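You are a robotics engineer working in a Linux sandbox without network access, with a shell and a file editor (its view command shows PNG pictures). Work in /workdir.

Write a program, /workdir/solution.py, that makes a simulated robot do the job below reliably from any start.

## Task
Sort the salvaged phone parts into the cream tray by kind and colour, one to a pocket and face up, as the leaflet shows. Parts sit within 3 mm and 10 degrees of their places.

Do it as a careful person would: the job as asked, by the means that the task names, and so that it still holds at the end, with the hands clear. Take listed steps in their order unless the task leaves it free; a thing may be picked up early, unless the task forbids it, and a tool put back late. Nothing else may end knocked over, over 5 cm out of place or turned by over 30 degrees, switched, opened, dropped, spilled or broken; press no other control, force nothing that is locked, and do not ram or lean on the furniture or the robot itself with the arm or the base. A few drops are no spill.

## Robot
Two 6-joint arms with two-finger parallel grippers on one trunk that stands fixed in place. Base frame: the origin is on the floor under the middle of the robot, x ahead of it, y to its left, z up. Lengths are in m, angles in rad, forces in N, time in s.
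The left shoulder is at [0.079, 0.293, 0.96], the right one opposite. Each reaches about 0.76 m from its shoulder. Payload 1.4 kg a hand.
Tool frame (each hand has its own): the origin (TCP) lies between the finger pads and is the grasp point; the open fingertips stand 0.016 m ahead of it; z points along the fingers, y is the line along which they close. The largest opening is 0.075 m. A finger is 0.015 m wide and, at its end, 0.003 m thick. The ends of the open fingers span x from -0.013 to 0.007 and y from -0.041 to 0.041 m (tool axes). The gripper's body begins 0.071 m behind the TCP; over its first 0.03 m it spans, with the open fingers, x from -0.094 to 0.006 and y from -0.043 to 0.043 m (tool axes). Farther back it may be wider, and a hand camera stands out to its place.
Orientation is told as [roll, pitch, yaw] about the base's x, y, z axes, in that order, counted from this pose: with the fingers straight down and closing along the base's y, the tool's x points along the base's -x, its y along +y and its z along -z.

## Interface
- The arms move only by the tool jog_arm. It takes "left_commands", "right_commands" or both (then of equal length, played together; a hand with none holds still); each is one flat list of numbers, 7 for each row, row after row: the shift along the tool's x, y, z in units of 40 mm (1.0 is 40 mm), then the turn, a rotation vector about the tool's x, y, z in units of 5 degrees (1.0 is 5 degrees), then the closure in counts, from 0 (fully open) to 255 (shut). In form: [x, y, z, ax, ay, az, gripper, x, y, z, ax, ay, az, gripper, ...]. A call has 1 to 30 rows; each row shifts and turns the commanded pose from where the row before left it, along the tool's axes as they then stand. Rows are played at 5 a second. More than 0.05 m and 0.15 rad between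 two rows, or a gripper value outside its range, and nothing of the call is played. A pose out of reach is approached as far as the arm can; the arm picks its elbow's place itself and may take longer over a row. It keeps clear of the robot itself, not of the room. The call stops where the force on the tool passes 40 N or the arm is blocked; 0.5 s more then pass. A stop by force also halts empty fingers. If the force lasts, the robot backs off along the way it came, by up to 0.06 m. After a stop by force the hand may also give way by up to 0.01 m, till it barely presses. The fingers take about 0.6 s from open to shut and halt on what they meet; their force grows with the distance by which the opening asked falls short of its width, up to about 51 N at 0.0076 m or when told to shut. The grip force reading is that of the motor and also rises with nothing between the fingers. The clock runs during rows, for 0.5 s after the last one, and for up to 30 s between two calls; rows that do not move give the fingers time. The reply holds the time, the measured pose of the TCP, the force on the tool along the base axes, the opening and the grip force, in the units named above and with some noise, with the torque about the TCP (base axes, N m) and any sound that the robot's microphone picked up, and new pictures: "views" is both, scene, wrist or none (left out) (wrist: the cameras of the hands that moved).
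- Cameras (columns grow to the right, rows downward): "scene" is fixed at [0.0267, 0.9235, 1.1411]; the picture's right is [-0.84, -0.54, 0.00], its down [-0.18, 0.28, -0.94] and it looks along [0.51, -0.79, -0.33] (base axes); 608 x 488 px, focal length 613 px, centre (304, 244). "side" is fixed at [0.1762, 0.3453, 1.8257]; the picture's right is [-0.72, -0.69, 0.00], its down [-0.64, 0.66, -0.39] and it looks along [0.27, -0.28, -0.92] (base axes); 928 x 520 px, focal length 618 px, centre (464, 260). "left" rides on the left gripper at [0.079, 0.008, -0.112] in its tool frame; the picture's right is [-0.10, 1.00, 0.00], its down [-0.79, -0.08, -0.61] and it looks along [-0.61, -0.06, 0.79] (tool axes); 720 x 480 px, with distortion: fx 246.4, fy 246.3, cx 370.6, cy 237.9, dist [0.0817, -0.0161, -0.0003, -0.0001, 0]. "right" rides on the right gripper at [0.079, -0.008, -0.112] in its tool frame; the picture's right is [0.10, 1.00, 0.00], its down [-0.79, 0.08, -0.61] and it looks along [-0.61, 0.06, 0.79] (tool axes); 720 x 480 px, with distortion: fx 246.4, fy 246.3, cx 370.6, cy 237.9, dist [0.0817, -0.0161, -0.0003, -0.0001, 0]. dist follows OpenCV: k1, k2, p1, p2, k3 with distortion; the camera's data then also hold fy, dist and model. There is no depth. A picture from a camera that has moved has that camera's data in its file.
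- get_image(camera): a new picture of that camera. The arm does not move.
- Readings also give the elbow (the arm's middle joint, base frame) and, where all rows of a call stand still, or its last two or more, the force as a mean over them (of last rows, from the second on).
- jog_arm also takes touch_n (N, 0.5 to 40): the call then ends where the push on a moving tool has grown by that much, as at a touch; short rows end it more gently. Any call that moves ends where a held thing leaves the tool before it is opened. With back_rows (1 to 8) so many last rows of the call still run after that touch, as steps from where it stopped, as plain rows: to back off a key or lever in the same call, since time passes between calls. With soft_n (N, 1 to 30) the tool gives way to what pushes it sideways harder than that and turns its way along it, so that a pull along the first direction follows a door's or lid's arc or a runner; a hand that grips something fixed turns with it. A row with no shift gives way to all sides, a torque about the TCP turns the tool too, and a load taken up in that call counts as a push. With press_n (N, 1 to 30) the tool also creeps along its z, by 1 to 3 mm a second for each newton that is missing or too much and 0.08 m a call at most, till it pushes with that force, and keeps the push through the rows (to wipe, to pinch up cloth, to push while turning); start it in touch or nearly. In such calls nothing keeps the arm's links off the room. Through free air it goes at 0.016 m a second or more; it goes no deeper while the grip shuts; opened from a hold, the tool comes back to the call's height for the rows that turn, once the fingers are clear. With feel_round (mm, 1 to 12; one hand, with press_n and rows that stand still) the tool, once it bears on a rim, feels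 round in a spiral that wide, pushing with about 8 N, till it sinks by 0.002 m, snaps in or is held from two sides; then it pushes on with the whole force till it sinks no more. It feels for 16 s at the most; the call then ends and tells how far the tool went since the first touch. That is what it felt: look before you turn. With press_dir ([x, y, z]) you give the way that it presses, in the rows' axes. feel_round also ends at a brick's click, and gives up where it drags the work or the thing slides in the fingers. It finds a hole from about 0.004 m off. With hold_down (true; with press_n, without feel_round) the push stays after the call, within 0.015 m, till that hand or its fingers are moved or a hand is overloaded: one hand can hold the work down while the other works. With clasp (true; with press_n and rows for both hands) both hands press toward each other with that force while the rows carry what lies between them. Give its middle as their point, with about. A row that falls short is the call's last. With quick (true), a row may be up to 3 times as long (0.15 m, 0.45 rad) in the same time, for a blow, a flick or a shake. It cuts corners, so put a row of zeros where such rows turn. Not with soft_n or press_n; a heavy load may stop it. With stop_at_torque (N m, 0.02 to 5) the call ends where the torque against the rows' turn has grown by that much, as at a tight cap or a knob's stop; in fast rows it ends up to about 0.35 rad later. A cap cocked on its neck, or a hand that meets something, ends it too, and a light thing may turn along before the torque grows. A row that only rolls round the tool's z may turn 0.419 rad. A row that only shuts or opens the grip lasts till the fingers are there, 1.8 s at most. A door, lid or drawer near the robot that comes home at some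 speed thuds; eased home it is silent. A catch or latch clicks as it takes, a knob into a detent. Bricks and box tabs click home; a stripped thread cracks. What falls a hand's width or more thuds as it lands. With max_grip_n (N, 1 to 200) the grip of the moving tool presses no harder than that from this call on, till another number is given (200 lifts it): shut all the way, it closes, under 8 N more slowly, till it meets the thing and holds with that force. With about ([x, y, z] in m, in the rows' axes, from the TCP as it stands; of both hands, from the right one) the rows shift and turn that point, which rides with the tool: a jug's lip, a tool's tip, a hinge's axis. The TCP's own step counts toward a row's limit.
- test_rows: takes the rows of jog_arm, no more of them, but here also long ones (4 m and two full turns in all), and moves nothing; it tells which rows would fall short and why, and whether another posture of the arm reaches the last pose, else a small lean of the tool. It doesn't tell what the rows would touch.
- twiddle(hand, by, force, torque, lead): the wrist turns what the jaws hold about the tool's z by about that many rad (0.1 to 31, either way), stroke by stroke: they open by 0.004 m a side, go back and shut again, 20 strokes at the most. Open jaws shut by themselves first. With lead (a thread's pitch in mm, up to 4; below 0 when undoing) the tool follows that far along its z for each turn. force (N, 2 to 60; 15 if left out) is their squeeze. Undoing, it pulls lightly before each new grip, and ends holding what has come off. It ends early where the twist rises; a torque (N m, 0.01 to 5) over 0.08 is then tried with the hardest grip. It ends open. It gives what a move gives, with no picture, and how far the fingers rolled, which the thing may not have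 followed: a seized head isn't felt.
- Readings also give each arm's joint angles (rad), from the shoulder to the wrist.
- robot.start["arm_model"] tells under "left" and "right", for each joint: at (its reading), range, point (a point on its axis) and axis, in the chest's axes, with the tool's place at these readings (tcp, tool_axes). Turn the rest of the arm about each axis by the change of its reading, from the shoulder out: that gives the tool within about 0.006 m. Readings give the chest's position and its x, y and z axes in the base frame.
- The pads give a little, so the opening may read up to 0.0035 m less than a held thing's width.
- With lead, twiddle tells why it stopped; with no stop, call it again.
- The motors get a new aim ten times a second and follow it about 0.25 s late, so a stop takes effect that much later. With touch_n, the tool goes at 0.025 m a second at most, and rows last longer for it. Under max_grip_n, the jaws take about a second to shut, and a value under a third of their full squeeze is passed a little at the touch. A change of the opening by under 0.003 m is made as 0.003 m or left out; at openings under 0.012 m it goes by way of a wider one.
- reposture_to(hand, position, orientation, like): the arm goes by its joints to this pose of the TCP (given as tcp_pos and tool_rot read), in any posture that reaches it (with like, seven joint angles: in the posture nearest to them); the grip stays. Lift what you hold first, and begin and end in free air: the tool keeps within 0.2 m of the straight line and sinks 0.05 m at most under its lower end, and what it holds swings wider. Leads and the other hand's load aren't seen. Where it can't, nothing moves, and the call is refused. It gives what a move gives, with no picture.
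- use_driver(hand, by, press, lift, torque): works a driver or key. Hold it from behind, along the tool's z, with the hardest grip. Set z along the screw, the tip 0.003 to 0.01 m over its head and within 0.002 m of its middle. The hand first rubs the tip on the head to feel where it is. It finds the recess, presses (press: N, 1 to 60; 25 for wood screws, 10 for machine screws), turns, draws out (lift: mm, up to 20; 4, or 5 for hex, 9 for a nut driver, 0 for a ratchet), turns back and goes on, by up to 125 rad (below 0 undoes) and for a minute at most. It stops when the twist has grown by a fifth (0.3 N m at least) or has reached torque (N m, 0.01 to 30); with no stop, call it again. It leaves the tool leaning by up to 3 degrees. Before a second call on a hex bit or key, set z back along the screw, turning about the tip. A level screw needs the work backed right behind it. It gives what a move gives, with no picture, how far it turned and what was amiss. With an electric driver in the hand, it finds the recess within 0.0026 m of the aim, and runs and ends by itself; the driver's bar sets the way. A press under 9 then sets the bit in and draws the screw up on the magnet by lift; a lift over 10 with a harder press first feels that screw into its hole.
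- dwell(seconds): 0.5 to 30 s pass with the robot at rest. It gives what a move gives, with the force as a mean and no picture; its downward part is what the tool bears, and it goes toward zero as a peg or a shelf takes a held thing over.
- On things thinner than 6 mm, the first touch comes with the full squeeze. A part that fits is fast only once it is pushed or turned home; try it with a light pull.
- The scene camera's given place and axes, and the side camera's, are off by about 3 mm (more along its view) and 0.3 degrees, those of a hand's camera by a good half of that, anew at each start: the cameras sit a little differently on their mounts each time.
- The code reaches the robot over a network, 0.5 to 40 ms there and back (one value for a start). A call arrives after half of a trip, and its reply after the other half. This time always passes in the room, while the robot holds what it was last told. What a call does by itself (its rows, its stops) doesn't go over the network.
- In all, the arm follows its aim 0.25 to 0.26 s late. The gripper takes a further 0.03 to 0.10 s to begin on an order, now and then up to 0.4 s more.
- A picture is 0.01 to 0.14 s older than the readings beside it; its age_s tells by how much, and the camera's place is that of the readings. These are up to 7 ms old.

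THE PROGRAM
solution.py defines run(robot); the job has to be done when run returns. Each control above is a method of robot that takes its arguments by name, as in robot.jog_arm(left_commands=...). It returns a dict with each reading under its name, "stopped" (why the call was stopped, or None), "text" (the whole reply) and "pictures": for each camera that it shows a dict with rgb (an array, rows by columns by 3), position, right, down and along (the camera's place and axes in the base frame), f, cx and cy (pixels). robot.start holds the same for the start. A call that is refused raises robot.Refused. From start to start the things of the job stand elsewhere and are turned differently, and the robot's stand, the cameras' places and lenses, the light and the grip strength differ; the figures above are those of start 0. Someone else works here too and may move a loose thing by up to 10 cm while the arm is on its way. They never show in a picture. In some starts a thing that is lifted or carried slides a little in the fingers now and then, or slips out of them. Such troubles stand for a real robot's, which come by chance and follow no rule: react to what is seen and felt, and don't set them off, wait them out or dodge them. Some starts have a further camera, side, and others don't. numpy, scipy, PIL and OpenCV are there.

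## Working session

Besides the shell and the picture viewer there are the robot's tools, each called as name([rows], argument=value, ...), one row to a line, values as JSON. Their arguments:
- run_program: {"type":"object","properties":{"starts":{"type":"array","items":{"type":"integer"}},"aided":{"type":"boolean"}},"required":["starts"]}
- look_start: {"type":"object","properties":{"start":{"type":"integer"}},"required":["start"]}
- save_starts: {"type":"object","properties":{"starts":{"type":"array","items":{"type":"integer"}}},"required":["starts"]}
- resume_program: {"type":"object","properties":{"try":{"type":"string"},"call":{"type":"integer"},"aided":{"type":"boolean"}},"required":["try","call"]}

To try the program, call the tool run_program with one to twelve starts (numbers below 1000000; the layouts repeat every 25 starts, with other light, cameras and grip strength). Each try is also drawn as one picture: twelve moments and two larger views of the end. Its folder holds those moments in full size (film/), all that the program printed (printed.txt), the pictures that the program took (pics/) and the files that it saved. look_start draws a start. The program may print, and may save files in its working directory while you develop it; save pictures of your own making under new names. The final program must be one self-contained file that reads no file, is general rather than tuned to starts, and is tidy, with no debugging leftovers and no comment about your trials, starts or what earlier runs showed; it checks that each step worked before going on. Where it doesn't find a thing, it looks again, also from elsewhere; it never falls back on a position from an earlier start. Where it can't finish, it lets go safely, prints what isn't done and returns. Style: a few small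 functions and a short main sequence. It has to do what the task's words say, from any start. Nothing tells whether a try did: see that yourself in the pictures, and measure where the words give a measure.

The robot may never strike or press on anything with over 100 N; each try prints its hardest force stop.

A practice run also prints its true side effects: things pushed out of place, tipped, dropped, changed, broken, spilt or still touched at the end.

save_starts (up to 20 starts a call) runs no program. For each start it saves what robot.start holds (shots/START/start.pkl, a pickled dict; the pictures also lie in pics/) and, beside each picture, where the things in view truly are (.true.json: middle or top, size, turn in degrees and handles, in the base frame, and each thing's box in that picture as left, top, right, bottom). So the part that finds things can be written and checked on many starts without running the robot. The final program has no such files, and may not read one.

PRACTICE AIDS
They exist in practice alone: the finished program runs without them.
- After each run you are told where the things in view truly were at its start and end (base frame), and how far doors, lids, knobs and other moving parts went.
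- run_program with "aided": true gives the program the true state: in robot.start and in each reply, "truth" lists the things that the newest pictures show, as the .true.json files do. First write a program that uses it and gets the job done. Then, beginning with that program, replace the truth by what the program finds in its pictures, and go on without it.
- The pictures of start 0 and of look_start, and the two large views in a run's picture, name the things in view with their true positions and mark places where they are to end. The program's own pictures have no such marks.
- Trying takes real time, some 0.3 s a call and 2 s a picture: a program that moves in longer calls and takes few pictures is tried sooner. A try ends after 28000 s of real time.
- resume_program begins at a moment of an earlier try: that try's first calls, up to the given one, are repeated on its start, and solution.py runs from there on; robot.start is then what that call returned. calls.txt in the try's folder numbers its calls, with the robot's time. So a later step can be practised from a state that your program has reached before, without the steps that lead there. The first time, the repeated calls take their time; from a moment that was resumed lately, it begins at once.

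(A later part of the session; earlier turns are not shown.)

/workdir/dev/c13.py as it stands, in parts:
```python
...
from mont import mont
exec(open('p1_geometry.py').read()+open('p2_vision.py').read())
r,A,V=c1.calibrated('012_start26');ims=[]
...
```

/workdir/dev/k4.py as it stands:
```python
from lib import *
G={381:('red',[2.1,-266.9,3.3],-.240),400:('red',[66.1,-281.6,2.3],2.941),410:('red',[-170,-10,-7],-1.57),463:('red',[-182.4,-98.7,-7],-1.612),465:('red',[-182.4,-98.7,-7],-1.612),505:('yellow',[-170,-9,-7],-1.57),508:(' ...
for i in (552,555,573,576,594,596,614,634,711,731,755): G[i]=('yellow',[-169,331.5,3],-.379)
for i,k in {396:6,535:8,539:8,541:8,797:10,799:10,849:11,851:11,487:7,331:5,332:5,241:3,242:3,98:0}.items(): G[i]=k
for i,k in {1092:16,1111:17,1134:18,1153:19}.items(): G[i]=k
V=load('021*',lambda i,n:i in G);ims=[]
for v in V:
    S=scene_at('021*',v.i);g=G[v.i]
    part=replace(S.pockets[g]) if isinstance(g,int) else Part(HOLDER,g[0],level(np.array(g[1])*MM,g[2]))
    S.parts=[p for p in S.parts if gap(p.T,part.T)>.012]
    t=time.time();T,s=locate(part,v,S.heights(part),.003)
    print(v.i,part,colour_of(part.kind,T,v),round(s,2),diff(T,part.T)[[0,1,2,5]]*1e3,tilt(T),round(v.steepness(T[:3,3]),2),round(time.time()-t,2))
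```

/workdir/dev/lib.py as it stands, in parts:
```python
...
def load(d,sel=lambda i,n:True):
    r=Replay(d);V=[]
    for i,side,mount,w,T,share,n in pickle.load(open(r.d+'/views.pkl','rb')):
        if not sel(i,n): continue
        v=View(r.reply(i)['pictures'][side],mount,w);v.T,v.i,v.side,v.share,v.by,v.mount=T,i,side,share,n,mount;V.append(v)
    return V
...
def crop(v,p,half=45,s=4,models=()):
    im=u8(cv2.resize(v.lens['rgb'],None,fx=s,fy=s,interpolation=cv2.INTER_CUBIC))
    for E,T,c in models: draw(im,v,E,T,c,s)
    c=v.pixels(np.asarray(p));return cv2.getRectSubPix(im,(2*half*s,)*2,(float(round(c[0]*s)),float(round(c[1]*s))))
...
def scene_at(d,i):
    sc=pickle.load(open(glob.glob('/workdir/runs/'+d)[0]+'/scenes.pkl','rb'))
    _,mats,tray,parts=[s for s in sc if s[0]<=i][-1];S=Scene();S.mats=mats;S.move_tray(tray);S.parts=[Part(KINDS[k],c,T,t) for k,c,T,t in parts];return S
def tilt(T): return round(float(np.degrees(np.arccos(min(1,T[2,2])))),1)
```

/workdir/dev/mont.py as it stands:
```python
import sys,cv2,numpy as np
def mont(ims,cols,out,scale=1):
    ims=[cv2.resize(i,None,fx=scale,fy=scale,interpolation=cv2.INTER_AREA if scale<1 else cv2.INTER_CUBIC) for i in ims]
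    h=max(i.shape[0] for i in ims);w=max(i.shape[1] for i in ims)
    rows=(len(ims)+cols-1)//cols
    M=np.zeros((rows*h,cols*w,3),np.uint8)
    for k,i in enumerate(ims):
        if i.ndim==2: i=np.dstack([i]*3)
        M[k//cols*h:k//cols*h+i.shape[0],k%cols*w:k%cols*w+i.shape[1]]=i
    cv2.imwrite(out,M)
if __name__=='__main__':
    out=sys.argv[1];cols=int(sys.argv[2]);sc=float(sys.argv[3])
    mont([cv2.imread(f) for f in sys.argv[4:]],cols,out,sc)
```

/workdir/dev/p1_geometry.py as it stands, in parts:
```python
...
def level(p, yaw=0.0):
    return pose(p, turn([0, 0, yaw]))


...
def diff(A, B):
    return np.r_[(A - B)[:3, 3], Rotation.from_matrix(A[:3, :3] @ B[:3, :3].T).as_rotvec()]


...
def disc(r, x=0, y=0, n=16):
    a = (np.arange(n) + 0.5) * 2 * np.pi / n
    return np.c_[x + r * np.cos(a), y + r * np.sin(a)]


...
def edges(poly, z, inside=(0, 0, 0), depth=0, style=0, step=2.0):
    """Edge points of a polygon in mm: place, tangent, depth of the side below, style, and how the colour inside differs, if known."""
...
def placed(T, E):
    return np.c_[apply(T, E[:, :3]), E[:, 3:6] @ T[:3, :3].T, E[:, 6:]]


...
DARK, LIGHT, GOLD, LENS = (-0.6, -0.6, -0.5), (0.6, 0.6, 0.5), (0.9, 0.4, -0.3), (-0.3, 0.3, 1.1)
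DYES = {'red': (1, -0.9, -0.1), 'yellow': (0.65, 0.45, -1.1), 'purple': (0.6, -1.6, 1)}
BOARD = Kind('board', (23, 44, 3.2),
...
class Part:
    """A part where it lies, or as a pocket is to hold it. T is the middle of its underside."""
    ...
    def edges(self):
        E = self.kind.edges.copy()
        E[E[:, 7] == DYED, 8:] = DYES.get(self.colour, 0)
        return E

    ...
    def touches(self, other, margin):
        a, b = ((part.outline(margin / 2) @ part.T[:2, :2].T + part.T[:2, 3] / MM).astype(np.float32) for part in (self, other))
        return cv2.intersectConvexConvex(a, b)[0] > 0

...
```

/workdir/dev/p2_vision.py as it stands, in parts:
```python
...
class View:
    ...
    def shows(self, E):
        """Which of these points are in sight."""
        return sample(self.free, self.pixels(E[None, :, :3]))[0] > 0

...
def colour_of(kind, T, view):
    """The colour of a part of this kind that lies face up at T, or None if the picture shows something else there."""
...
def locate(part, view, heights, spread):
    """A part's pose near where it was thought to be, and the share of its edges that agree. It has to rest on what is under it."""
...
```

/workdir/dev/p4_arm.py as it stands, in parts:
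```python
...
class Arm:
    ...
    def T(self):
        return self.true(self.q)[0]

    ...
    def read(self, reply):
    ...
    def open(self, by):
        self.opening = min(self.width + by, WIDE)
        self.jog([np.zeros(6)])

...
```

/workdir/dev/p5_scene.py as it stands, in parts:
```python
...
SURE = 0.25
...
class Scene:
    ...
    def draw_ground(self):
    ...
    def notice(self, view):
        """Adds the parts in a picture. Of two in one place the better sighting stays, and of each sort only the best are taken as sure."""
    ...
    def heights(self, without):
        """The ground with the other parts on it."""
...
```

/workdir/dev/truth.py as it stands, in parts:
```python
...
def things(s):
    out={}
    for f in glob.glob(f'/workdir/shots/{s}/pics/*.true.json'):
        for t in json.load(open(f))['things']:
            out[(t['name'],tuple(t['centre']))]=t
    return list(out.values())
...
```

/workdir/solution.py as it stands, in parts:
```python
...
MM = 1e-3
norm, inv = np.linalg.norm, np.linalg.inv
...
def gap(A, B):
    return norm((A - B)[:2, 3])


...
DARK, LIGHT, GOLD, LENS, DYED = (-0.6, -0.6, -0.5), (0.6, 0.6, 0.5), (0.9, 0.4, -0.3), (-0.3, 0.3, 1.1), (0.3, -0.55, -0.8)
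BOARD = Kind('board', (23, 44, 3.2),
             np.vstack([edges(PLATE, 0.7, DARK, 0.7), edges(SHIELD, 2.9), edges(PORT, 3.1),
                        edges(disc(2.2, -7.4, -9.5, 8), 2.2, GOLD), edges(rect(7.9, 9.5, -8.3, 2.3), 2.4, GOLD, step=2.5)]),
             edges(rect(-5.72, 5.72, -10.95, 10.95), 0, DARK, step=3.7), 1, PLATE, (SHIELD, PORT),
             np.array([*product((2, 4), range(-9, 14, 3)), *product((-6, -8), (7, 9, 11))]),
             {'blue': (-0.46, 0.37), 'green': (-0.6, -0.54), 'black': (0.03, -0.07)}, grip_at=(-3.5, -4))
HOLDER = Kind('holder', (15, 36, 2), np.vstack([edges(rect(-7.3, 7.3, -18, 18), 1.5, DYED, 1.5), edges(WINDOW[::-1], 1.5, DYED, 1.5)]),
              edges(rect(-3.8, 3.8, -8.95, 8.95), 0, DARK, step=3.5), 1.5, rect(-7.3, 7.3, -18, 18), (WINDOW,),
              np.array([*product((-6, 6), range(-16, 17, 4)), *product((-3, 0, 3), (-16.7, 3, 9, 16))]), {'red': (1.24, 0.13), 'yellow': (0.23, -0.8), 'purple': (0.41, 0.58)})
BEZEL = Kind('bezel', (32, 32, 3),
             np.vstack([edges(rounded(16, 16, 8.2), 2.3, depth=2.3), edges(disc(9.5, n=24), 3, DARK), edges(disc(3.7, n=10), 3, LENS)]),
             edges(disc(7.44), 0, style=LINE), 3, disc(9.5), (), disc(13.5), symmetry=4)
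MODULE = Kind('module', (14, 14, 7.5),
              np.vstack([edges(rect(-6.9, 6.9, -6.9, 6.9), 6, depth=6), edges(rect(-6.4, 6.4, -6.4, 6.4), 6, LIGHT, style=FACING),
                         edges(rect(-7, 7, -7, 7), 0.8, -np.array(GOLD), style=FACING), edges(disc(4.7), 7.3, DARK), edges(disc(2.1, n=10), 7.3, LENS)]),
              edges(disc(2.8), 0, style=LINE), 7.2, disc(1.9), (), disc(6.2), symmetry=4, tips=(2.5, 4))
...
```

View /workdir/dev/m1.png

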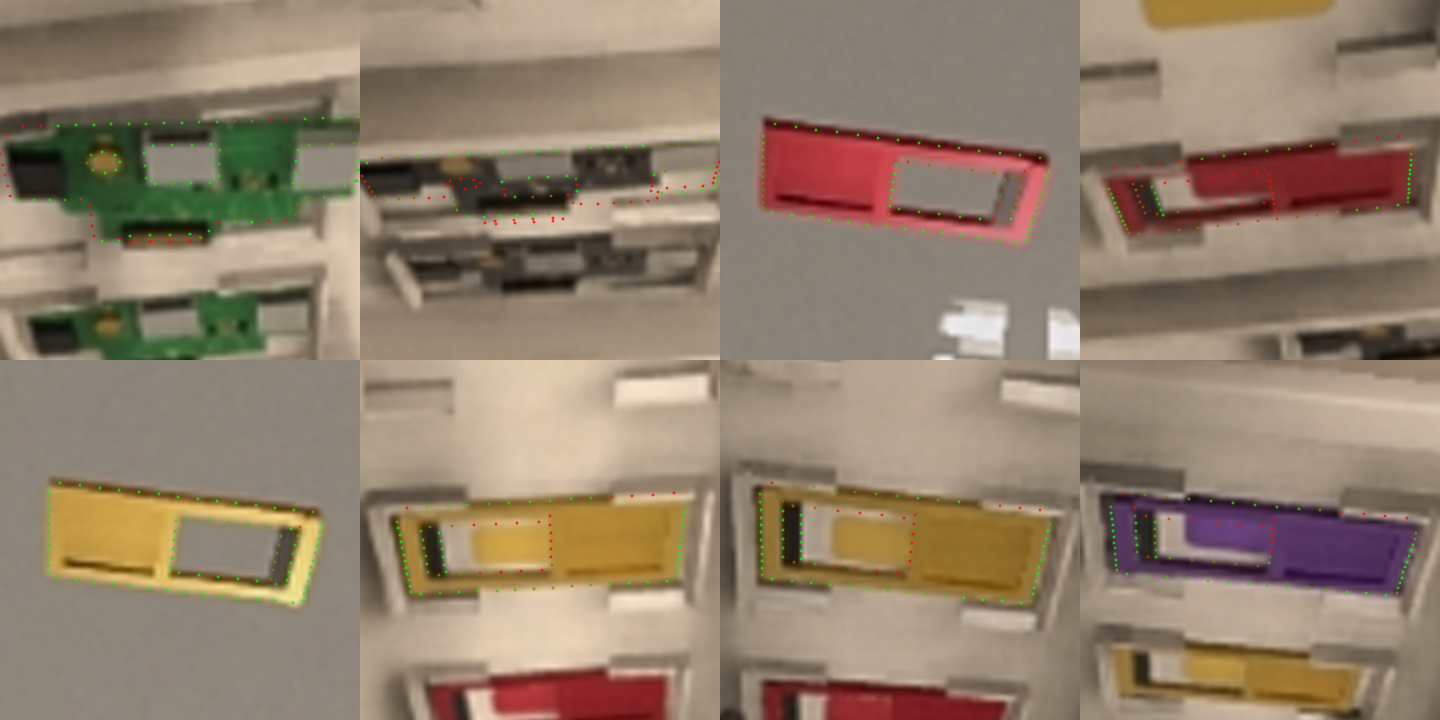

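```bash
cd /workdir/dev; cat > k6.py <<'E'
exec(open('k4.py').read().split('V=load')[0])
V=load('021*',lambda i,n:i in G);C=[]
for v in V:
    S=scene_at('021*',v.i);g=G[v.i]
    part=replace(S.pockets[g]) if isinstance(g,int) else Part(HOLDER,g[0],level(np.array(g[1])*MM,g[2]))
    S.parts=[p for p in S.parts if gap(p.T,part.T)>.012]
    if part.kind is HOLDER: C.append((v,part,S.heights(part),isinstance(g,int)))
D0=dict(DYES)
for depth in (.7,1.1,1.5):
  for lum in (0,-.07,-.14):
    HOLDER.edges[HOLDER.edges[:,7]==DYED,6]=depth*MM
    for k in D0: DYES[k]=np.array(D0[k])+lum
    R=[(locate(p,v,h,.003),p,ip) for v,p,h,ip in C]
    s=np.array([r[0][1] for r in R]);ip=np.array([r[2] for r in R]);e=np.array([diff(r[0][0],r[1].T)[:3]*1e3 for r in R])
    print(depth,lum,'share',s[~ip].mean().round(2),s[~ip].min().round(2),'pocket',s[ip].mean().round(2),s[ip].min().round(2),e[ip].mean(0),abs(e[ip]).max(0))
E
python k6.py
```

```text
0.7 0 share 0.74 0.45 pocket 0.68 0.5 [-0.5  0.1  0.4] [1.3 0.5 0.5]
0.7 -0.07 share 0.72 0.62 pocket 0.59 0.5 [-0.9 -0.   0.6] [2.  0.5 0.8]
0.7 -0.14 share 0.67 0.6 pocket 0.54 0.47 [-1.1 -0.1  0.6] [2.3 0.8 1. ]
1.1 0 share 0.79 0.5 pocket 0.68 0.49 [-0.3  0.1  0.4] [1.  0.5 0.8]
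1.1 -0.07 share 0.79 0.67 pocket 0.63 0.51 [-0.8 -0.   0.7] [1.9 0.5 1. ]
1.1 -0.14 share 0.74 0.62 pocket 0.59 0.49 [-1.  -0.1  0.7] [2.5 0.8 1.3]
1.5 0 share 0.77 0.51 pocket 0.65 0.47 [0.  0.1 0.3] [0.9 0.5 0.4]
1.5 -0.07 share 0.81 0.67 pocket 0.63 0.52 [-0.5 -0.   0.6] [1.8 0.6 1. ]
1.5 -0.14 share 0.76 0.63 pocket 0.59 0.5 [-0.5 -0.   0.5] [2.2 0.8 1.3]
```

```bash
cd /workdir/dev; python - <<'E'
def sub(f,a,b,n=1):
    s=open(f).read(); assert s.count(a)>=1,(f,a); open(f,'w').write(s.replace(a,b) if n==0 else s.replace(a,b,n))
sub('p1_geometry.py',"DYES = {'red': (1, -0.9, -0.1), 'yellow': (0.65, 0.45, -1.1), 'purple': (0.6, -1.6, 1)}","DYES = {'red': (0.95, -0.95, -0.1), 'yellow': (0.62, 0.42, -1.12), 'purple': (0.55, -1.6, 0.97)}")
E
ls ../runs; cat d10.py | head -50; cat truth.py | head -40
```

```text
003_start2
004_start2
005_start12
006_start2
007_start2
008_start2
009_start2
010_start2
011_start2
012_start25
012_start26
013_start26
014_start26
015_start29
015_start35
015_start39
015_start43
015_start45
015_start47
016_start26
017_start26
018_start26
019_start26
020_start26
021_start26
from lib import *
for s in map(int,sys.argv[1:]):
    V=load('015_start%d'%s);sc=Scene();sc.mats=pickle.load(open(f'det{s}.pkl','rb'))[0];sc.draw_ground();t=time.time()
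    for v in V:
        if v.T[2,3]<.25: sc.notice(v)
    print(s,round(time.time()-t),len(sc.parts))
    for k,n in((BOARD,6),(HOLDER,6),(BEZEL,4),(MODULE,4)):
        C=sorted([p for p in sc.parts if p.kind is k],key=lambda p:-p.trust)
        print('  ',k.name,len(C),' '.join(('| ' if j==n else '')+'%s(%d,%d,%.0f)%d'%(p.colour[:3] if n==6 else '',*p.T[:3,3]*1e3,p.trust*100) for j,p in list(enumerate(C))[n-2:n+2]))
import json,glob
import numpy as np
def things(s):
    out={}
    for f in glob.glob(f'/workdir/shots/{s}/pics/*.true.json'):
        for t in json.load(open(f))['things']:
            out[(t['name'],tuple(t['centre']))]=t
    return list(out.values())
if __name__=='__main__':
  for s in range(25):
    T=things(s)
    import collections
    print(s,collections.Counter(t['name'] for t in T))
    if s<3:
        for t in sorted(T,key=lambda t:(t['name'],t['centre'])): print('   ',{k:v for k,v in t.items() if k!='box'})
    else:
        print('   ',[(t['centre'],t['yaw']) for t in T if t['name']=='camera module'])
```

```bash
cd /workdir/dev; ls det*.pkl; cat > k7.py <<'E'
from lib import *
ims=[]
for s in map(int,sys.argv[1:]):
    V=load('015_start%d'%s);sc=Scene();sc.mats=pickle.load(open(f'det{s}.pkl','rb'))[0];sc.draw_ground();t=time.time()
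    V=[v for v in V if v.T[2,3]<.25]
    for v in V: sc.notice(v)
    print(s,round(time.time()-t),len(sc.parts))
    for k,n in((BOARD,6),(HOLDER,6),(BEZEL,4),(MODULE,4)):
        C=sorted([p for p in sc.parts if p.kind is k],key=lambda p:-p.trust)
        print('  ',k.name,len(C),' '.join(('| ' if j==n else '')+'%s(%d,%d,%.0f)%d'%(p.colour[:3] if n==6 else '',*p.T[:3,3]*1e3,p.trust*100) for j,p in list(enumerate(C))[n-2:n+2]))
    for p in sc.parts:
        if p.trust>SURE:
            W=sorted([v for v in V if v.shows(placed(p.T,p.edges)).mean()>.95],key=lambda v:norm(v.T[:3,3]-p.T[:3,3]))[:2]
            R=[locate(p,v,sc.heights(p),.004) for v in W]
            near=[q for q in sc.parts if q is not p and q.trust>SURE and q.touches(p,0)]
            if near or any(tilt(T)>3 or sh<.6 for T,sh in R):
                print('     ',p,p.T[:3,3]*1e3,[(round(float(sh),2),tilt(T),T[:3,3]*1e3,colour_of(p.kind,T,v)) for (T,sh),v in zip(R,W)],[str(q) for q in near])
                ims.append(crop(W[0],p.T[:3,3],32,4,[(p.edges,R[0][0],(0,255,0))]))
mont(ims,6,'m1.png')
E
rm -f m1.png; python k7.py 29 35 39 43 45 47
```

```text
det29.pkl
det35.pkl
det39.pkl
det43.pkl
det45.pkl
det47.pkl
29 21 44
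   board 24 gre(129,359,3)43 blu(77,-362,4)43 | bla(212,-112,-6)17 bla(210,-157,-6)17
   holder 6 pur(80,-270,3)59 pur(129,267,3)52
   bezel 4 (-53,261,2)78 (-167,-270,3)73
   module 10 (31,310,-4)71 (238,-282,-7)47 | (78,85,0)13 (19,-257,-4)13
      green board [129.3 359.8   3.5] [(0.64, 1.0, array([129.5, 359.8,   3.3]), 'green'), (0.58, 0.2, array([128.7, 359.9,   3.1]), 'green')] []
35 20 41
   board 22 gre(103,352,3)40 gre(40,352,3)38 | bla(226,-169,-8)18 bla(225,-139,-6)17
   holder 6 pur(101,259,3)41 yel(-140,356,4)19
   bezel 6 (-149,-363,3)74 (-82,259,3)71 | (84,93,-0)16 (82,106,-2)12
   module 7 (145,-385,-7)42 (78,84,-0)12 | (-83,-125,-1)12 (-83,-70,-0)11
      purple holder [ 108.7 -283.8    2. ] [(0.83, 0.6, array([ 108.3, -283.7,    2.4]), 'purple'), (0.55, 0.8, array([ 109.5, -284.1,    2.5]), 'purple')] []
      module [ 145.8 -385.9   -7.3] [(0.64, 0.4, array([ 148.3, -385.4,   -7. ]), 'black'), (0.56, 0.5, array([ 145.8, -385.2,   -7. ]), 'black')] []
      purple holder [101.2 259.5   2.6] [(0.55, 0.6, array([101. , 259.4,   2.9]), 'purple'), (0.55, 0.8, array([101.3, 260.5,   2.8]), 'purple')] []
      green board [103.5 352.6   3.2] [(0.56, 0.7, array([103.5, 352.6,   3.2]), 'green'), (0.5, 0.1, array([102.8, 350.4,   3. ]), 'green')] []
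      green board [ 40.3 352.4   3.3] [(0.51, 0.3, array([ 40.4, 352.3,   3.1]), 'green'), (0.5, 0.8, array([ 39.8, 352.6,   3.1]), 'green')] []
39 20 38
   board 19 gre(155,362,3)40 blu(103,-338,4)37 | bla(-243,-251,-6)15 bla(1,468,-7)13
   holder 6 yel(-21,-338,9)40 pur(155,270,3)38
   bezel 4 (-138,-239,3)67 (-82,-240,3)65
   module 9 (-126,312,-3)66 (-31,-353,-3)40 | (160,256,-5)16 (-83,-113,0)13
      purple holder [ 109.7 -245.9    2.9] [(0.65, 1.3, array([ 109.7, -245.9,    2.8]), 'purple'), (0.39, 0.3, array([ 109.6, -246.1,    3. ]), 'purple')] []
      blue board [  39.7 -336.8    2.5] [(0.57, 0.2, array([  39.4, -336.7,    3.1]), 'blue'), (0.64, 0.3, array([  39.5, -337. ,    2.8]), 'blue')] []
      green board [155.3 362.6   3. ] [(0.63, 0.6, array([155.1, 362.6,   3.1]), 'green'), (0.56, 0.5, array([154.5, 361. ,   3.1]), 'green')] []
      yellow holder [ -21.7 -338.5    8.5] [(0.42, 5.2, array([ -20.9, -333.1,    4.5]), 'yellow'), (0.19, 12.9, array([ -18.8, -347.7,    4.4]), None)] ['module']
      module [ -31.2 -353.8   -2.6] [(0.48, 39.6, array([ -30.3, -354.9,    9. ]), 'black'), (0.51, 0.2, array([ -30.7, -353.5,   -4.1]), 'black')] ['yellow holder']
      purple holder [155.7 271.    3.2] [(0.46, 0.9, array([155.2, 270. ,   3.1]), 'purple'), (0.56, 0.4, array([155.9, 270.9,   3. ]), 'purple')] []
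43 21 39
   board 20 blu(209,-395,3)41 blu(143,-389,4)37 | bla(157,-294,4)17 bla(85,-97,-3)15
   holder 5 pur(237,-287,-3)12
   bezel 4 (-27,-278,2)69 (-41,-371,3)68
   module 10 (-113,324,-4)63 (163,-307,-3)43 | (147,-304,7)25 (-83,-114,0)13
      purple holder [100.8 259.4   2.8] [(0.58, 0.6, array([100.6, 259.4,   2.9]), 'purple'), (0.53, 0.8, array([101.1, 260.2,   2.8]), 'purple')] []
      module [ 163.1 -307.4   -3.4] [(0.76, 0.4, array([ 154.1, -305.5,    3.3]), 'black'), (0.21, 0.2, array([ 160.6, -308.9,   -3.7]), None)] []
      green board [ 39.8 352.3   3. ] [(0.55, 0.1, array([ 39.7, 352.1,   3. ]), 'green'), (0.58, 0.4, array([ 39.7, 352.2,   3.2]), 'green')] []
      blue board [ 209.6 -395.8    3.4] [(0.68, 0.9, array([ 210. , -395.8,    3.1]), 'blue'), (0.6, 1.5, array([ 210. , -398. ,    3.1]), 'blue')] []
      blue board [ 143.4 -389.2    3.7] [(0.62, 0.6, array([ 143.9, -389.1,    3.3]), 'blue'), (0.55, 1.1, array([ 143.9, -390.3,    3.2]), 'blue')] []
45 22 40
   board 24 blu(80,-335,3)40 blu(15,-337,3)30 | gre(46,2,-5)16 bla(42,-111,0)14
   holder 6 pur(79,-241,3)27 pur(88,252,3)26
   bezel 4 (-169,-251,4)58 (-170,-344,3)52
   module 6 (183,256,-7)52 (92,260,3)50 | (79,85,-0)14 (-83,-133,0)11
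      bezel [-112.5 -249.9    2.6] [(0.59, 0.3, array([-112.4, -250. ,    3. ]), 'black'), (0.59, 0.7, array([-112.5, -249.9,    2.7]), 'black')] []
      module [ -31.2 -453.    -7.9] [(0.72, 0.1, array([ -31.5, -452.9,   -7.2]), 'black'), (0.59, 0.3, array([ -30.9, -453.1,   -7.1]), 'black')] []
      bezel [-170.5 -344.6    2.6] [(0.58, 0.6, array([-170.6, -344.5,    2.8]), 'black'), (0.51, 1.0, array([-170.4, -344.4,    2.7]), 'black')] []
      module [ 92.1 260.3   3. ] [(0.65, 0.5, array([ 90.3, 263.2,   4.4]), 'black'), (0.67, 0.5, array([ 90. , 262.8,   5.5]), 'black')] ['purple holder']
      blue board [  80.1 -335.2    3.5] [(0.59, 0.5, array([  80.5, -334.5,    2.9]), 'blue'), (0.57, 0.4, array([  80.4, -335.8,    3. ]), 'blue')] []
      blue board [  15.3 -337.4    3.1] [(0.54, 0.5, array([  15.2, -337.3,    3.2]), 'blue'), (0.57, 0.3, array([  15.2, -338. ,    3. ]), 'blue')] []
      purple holder [  79.5 -241.6    2.7] [(0.37, 0.7, array([  79.4, -241.7,    2.8]), 'purple'), (0.38, 0.3, array([  79.4, -242.1,    2.9]), 'purple')] []
      purple holder [ 88.5 253.    3.1] [(0.13, 33.4, array([ 86.3, 253.2,   8. ]), 'purple'), (0.22, 1.9, array([ 84. , 258.4,   9.9]), 'purple')] ['module']
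47 41 44
   board 24 gre(41,359,3)35 gre(105,359,3)34 | bla(38,-101,3)16 bla(87,-97,-4)16
   holder 5 pur(146,-265,2)52
   bezel 5 (-45,-266,3)73 (-80,266,4)65 | (83,95,-1)15
   module 10 (54,210,-8)44 (113,250,-4)37 | (151,-345,-4)15 (78,85,-0)13
      bezel [-80.4 266.8   3.6] [(0.47, 0.6, array([-80. , 266.4,   2.7]), 'black'), (0.73, 0.9, array([-80.2, 266.4,   2.9]), 'black')] []
      purple holder [ 146.7 -265.     1.9] [(0.72, 1.0, array([ 145.9, -265. ,    2.5]), 'purple'), (0.46, 0.6, array([ 147.2, -267.3,    3. ]), 'purple')] []
      module [ 54.1 210.9  -7.8] [(0.61, 13.9, array([ 52.3, 212.3,  -5.4]), 'black'), (0.55, 10.8, array([ 52.6, 211.6,  -5.3]), 'black')] []
      blue board [  80.2 -359.8    3.5] [(0.63, 0.6, array([  79.7, -359.9,    3.2]), 'blue'), (0.57, 1.1, array([  79. , -356.4,    2.5]), 'blue')] []
      module [113.3 250.   -3.6] [(0.09, 0.1, array([114.9, 250.7,  -4.1]), None), (0.47, 0.4, array([113.1, 250.4,  -4. ]), 'black')] []
      green board [ 41.3 359.2   3.1] [(0.46, 0.4, array([ 41.3, 359.2,   3.1]), 'green'), (0.47, 0.4, array([ 41.7, 359.7,   2.8]), 'green')] []
      green board [105.3 359.1   2.6] [(0.49, 0.1, array([105.1, 359.1,   2.9]), 'green'), (0.47, 0.3, array([104.2, 359.1,   3. ]), 'green')] []
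```

View /workdir/dev/m1.png

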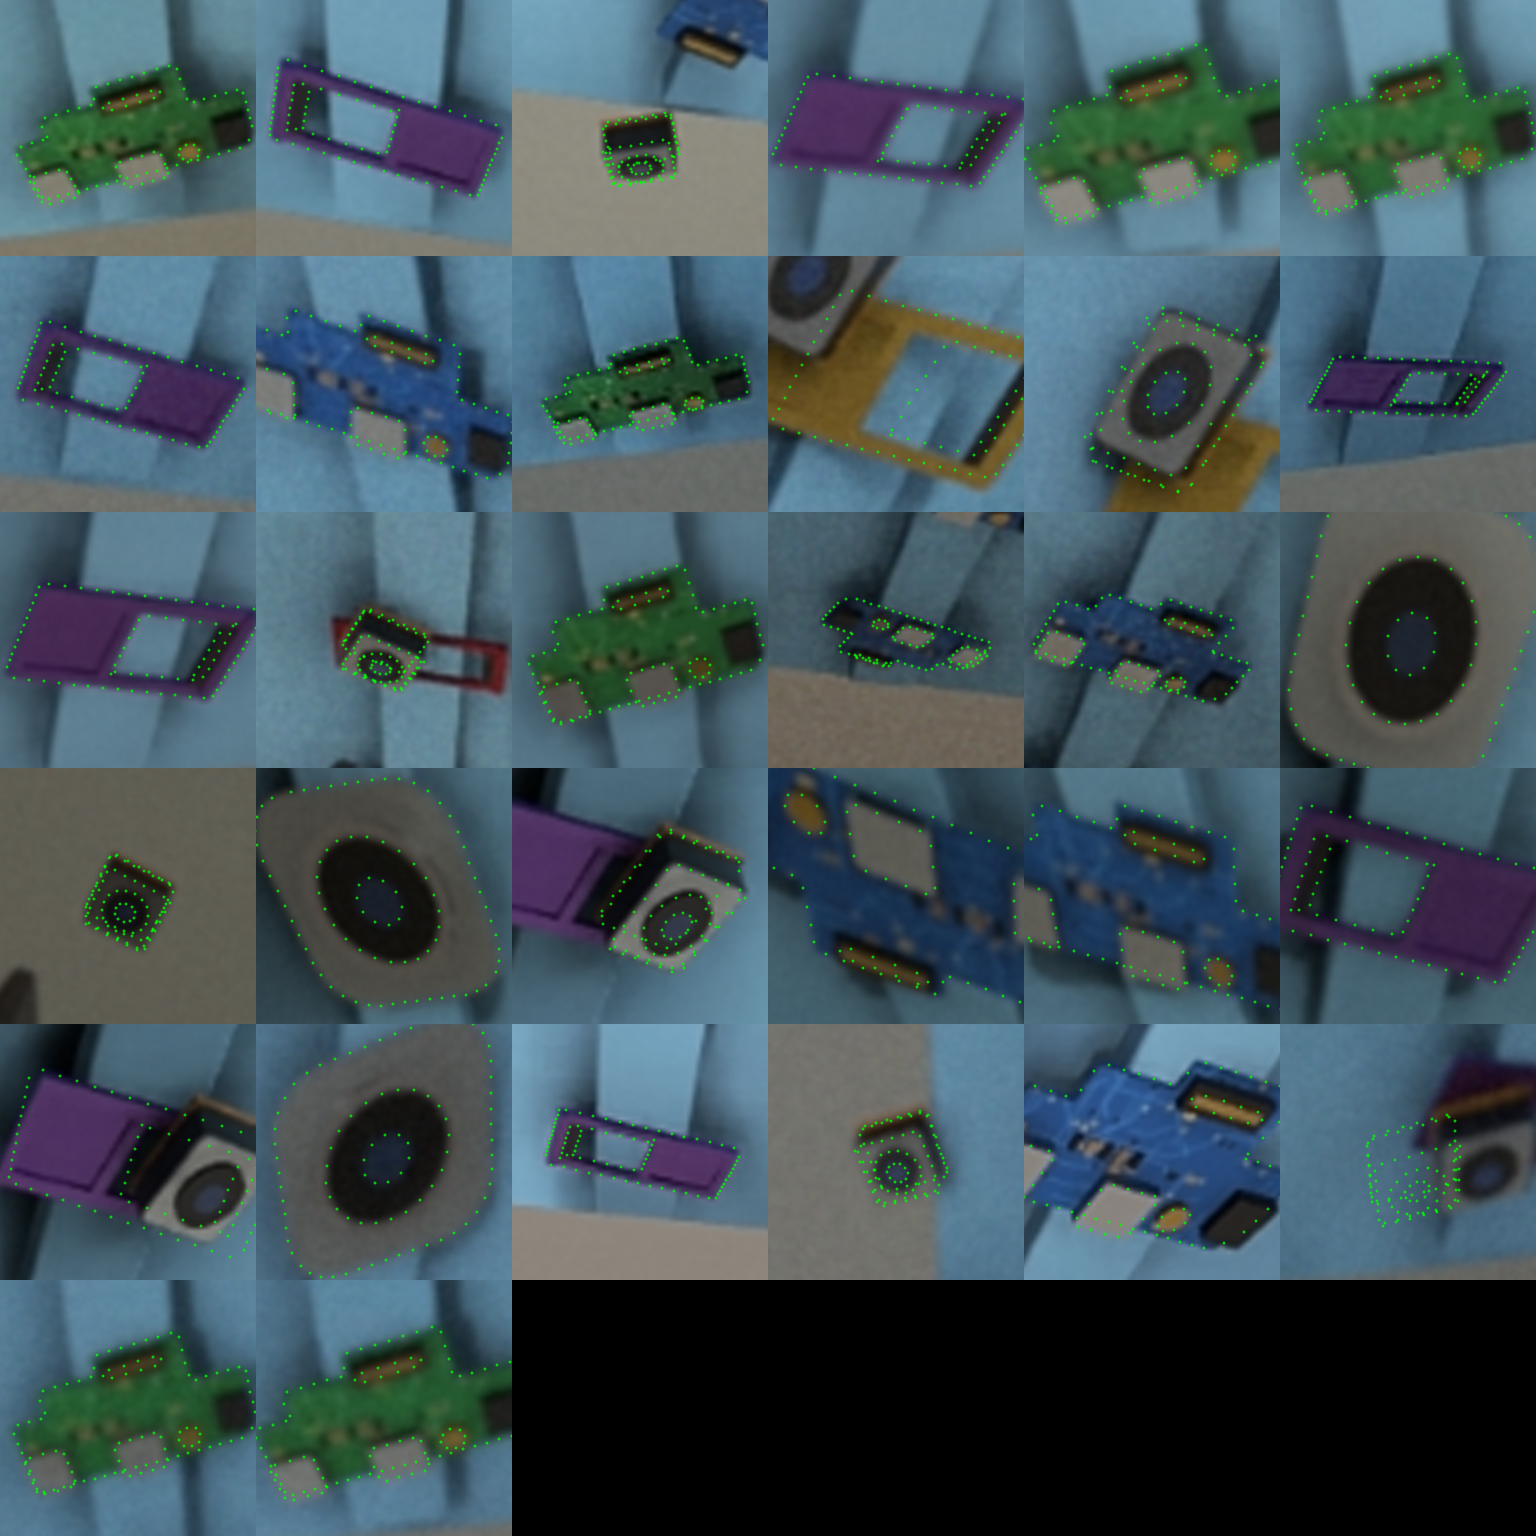

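```bash
cd /workdir/dev; cat > k8.py <<'E'
from lib import *
ims=[]
for s,p in ((35,(-140,356,5)),(39,(-25,-345,6)),(43,(154,-305,6)),(47,(105,252,8))):
    V=[v for v in load('015_start%d'%s) if v.T[2,3]<.25];p=np.array(p)*MM
    W=sorted([v for v in V if v.shows(p[None]+np.c_[disc(.02),np.zeros(16)]).all()],key=lambda v:norm(v.T[:3,3]-p))[:5]
    for v in W+W[:1]*(5-len(W)):
        im=crop(v,p,50,3);cv2.putText(im,f'{s} {v.i} {((v.T[:3,3]-p)*1e3).round()}',(3,14),0,.5,(255,255,255));ims.append(im)
mont(ims,5,'m1.png')
E
rm -f m1.png; python k8.py; python - <<'E'
import sys; sys.path.insert(0,'/workdir/dev')
from truth import things
for s in (10,14,18,20,22):
    T=things(s);M=[t for t in T if t['name']=='camera module' and t['centre'][2]>.73]
    for m in M:
        print(s,{k:v for k,v in m.items() if k in('centre','size','yaw','tilt')},[(t['name'],t['centre'],t['yaw'],t['size']) for t in T if t is not m and abs(t['centre'][0]-m['centre'][0])<.03 and abs(t['centre'][1]-m['centre'][1])<.03])
E
```

```text
14 {'centre': [0.448, -0.342, 0.731], 'size': [0.014, 0.014, 0.008], 'yaw': -13.0, 'tilt': 41} [('dual sim holder', [0.457, -0.329, 0.736], 85.0, [0.036, 0.015, 0.002])]
18 {'centre': [0.579, -0.244, 0.736], 'size': [0.014, 0.014, 0.008], 'yaw': 61.0, 'tilt': 0} [('dual sim holder', [0.586, -0.238, 0.731], 85.0, [0.036, 0.015, 0.002])]
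22 {'centre': [0.633, 0.267, 0.736], 'size': [0.014, 0.014, 0.008], 'yaw': -79.0, 'tilt': 0} [('dual sim holder', [0.632, 0.276, 0.731], 75.0, [0.036, 0.015, 0.002])]
```

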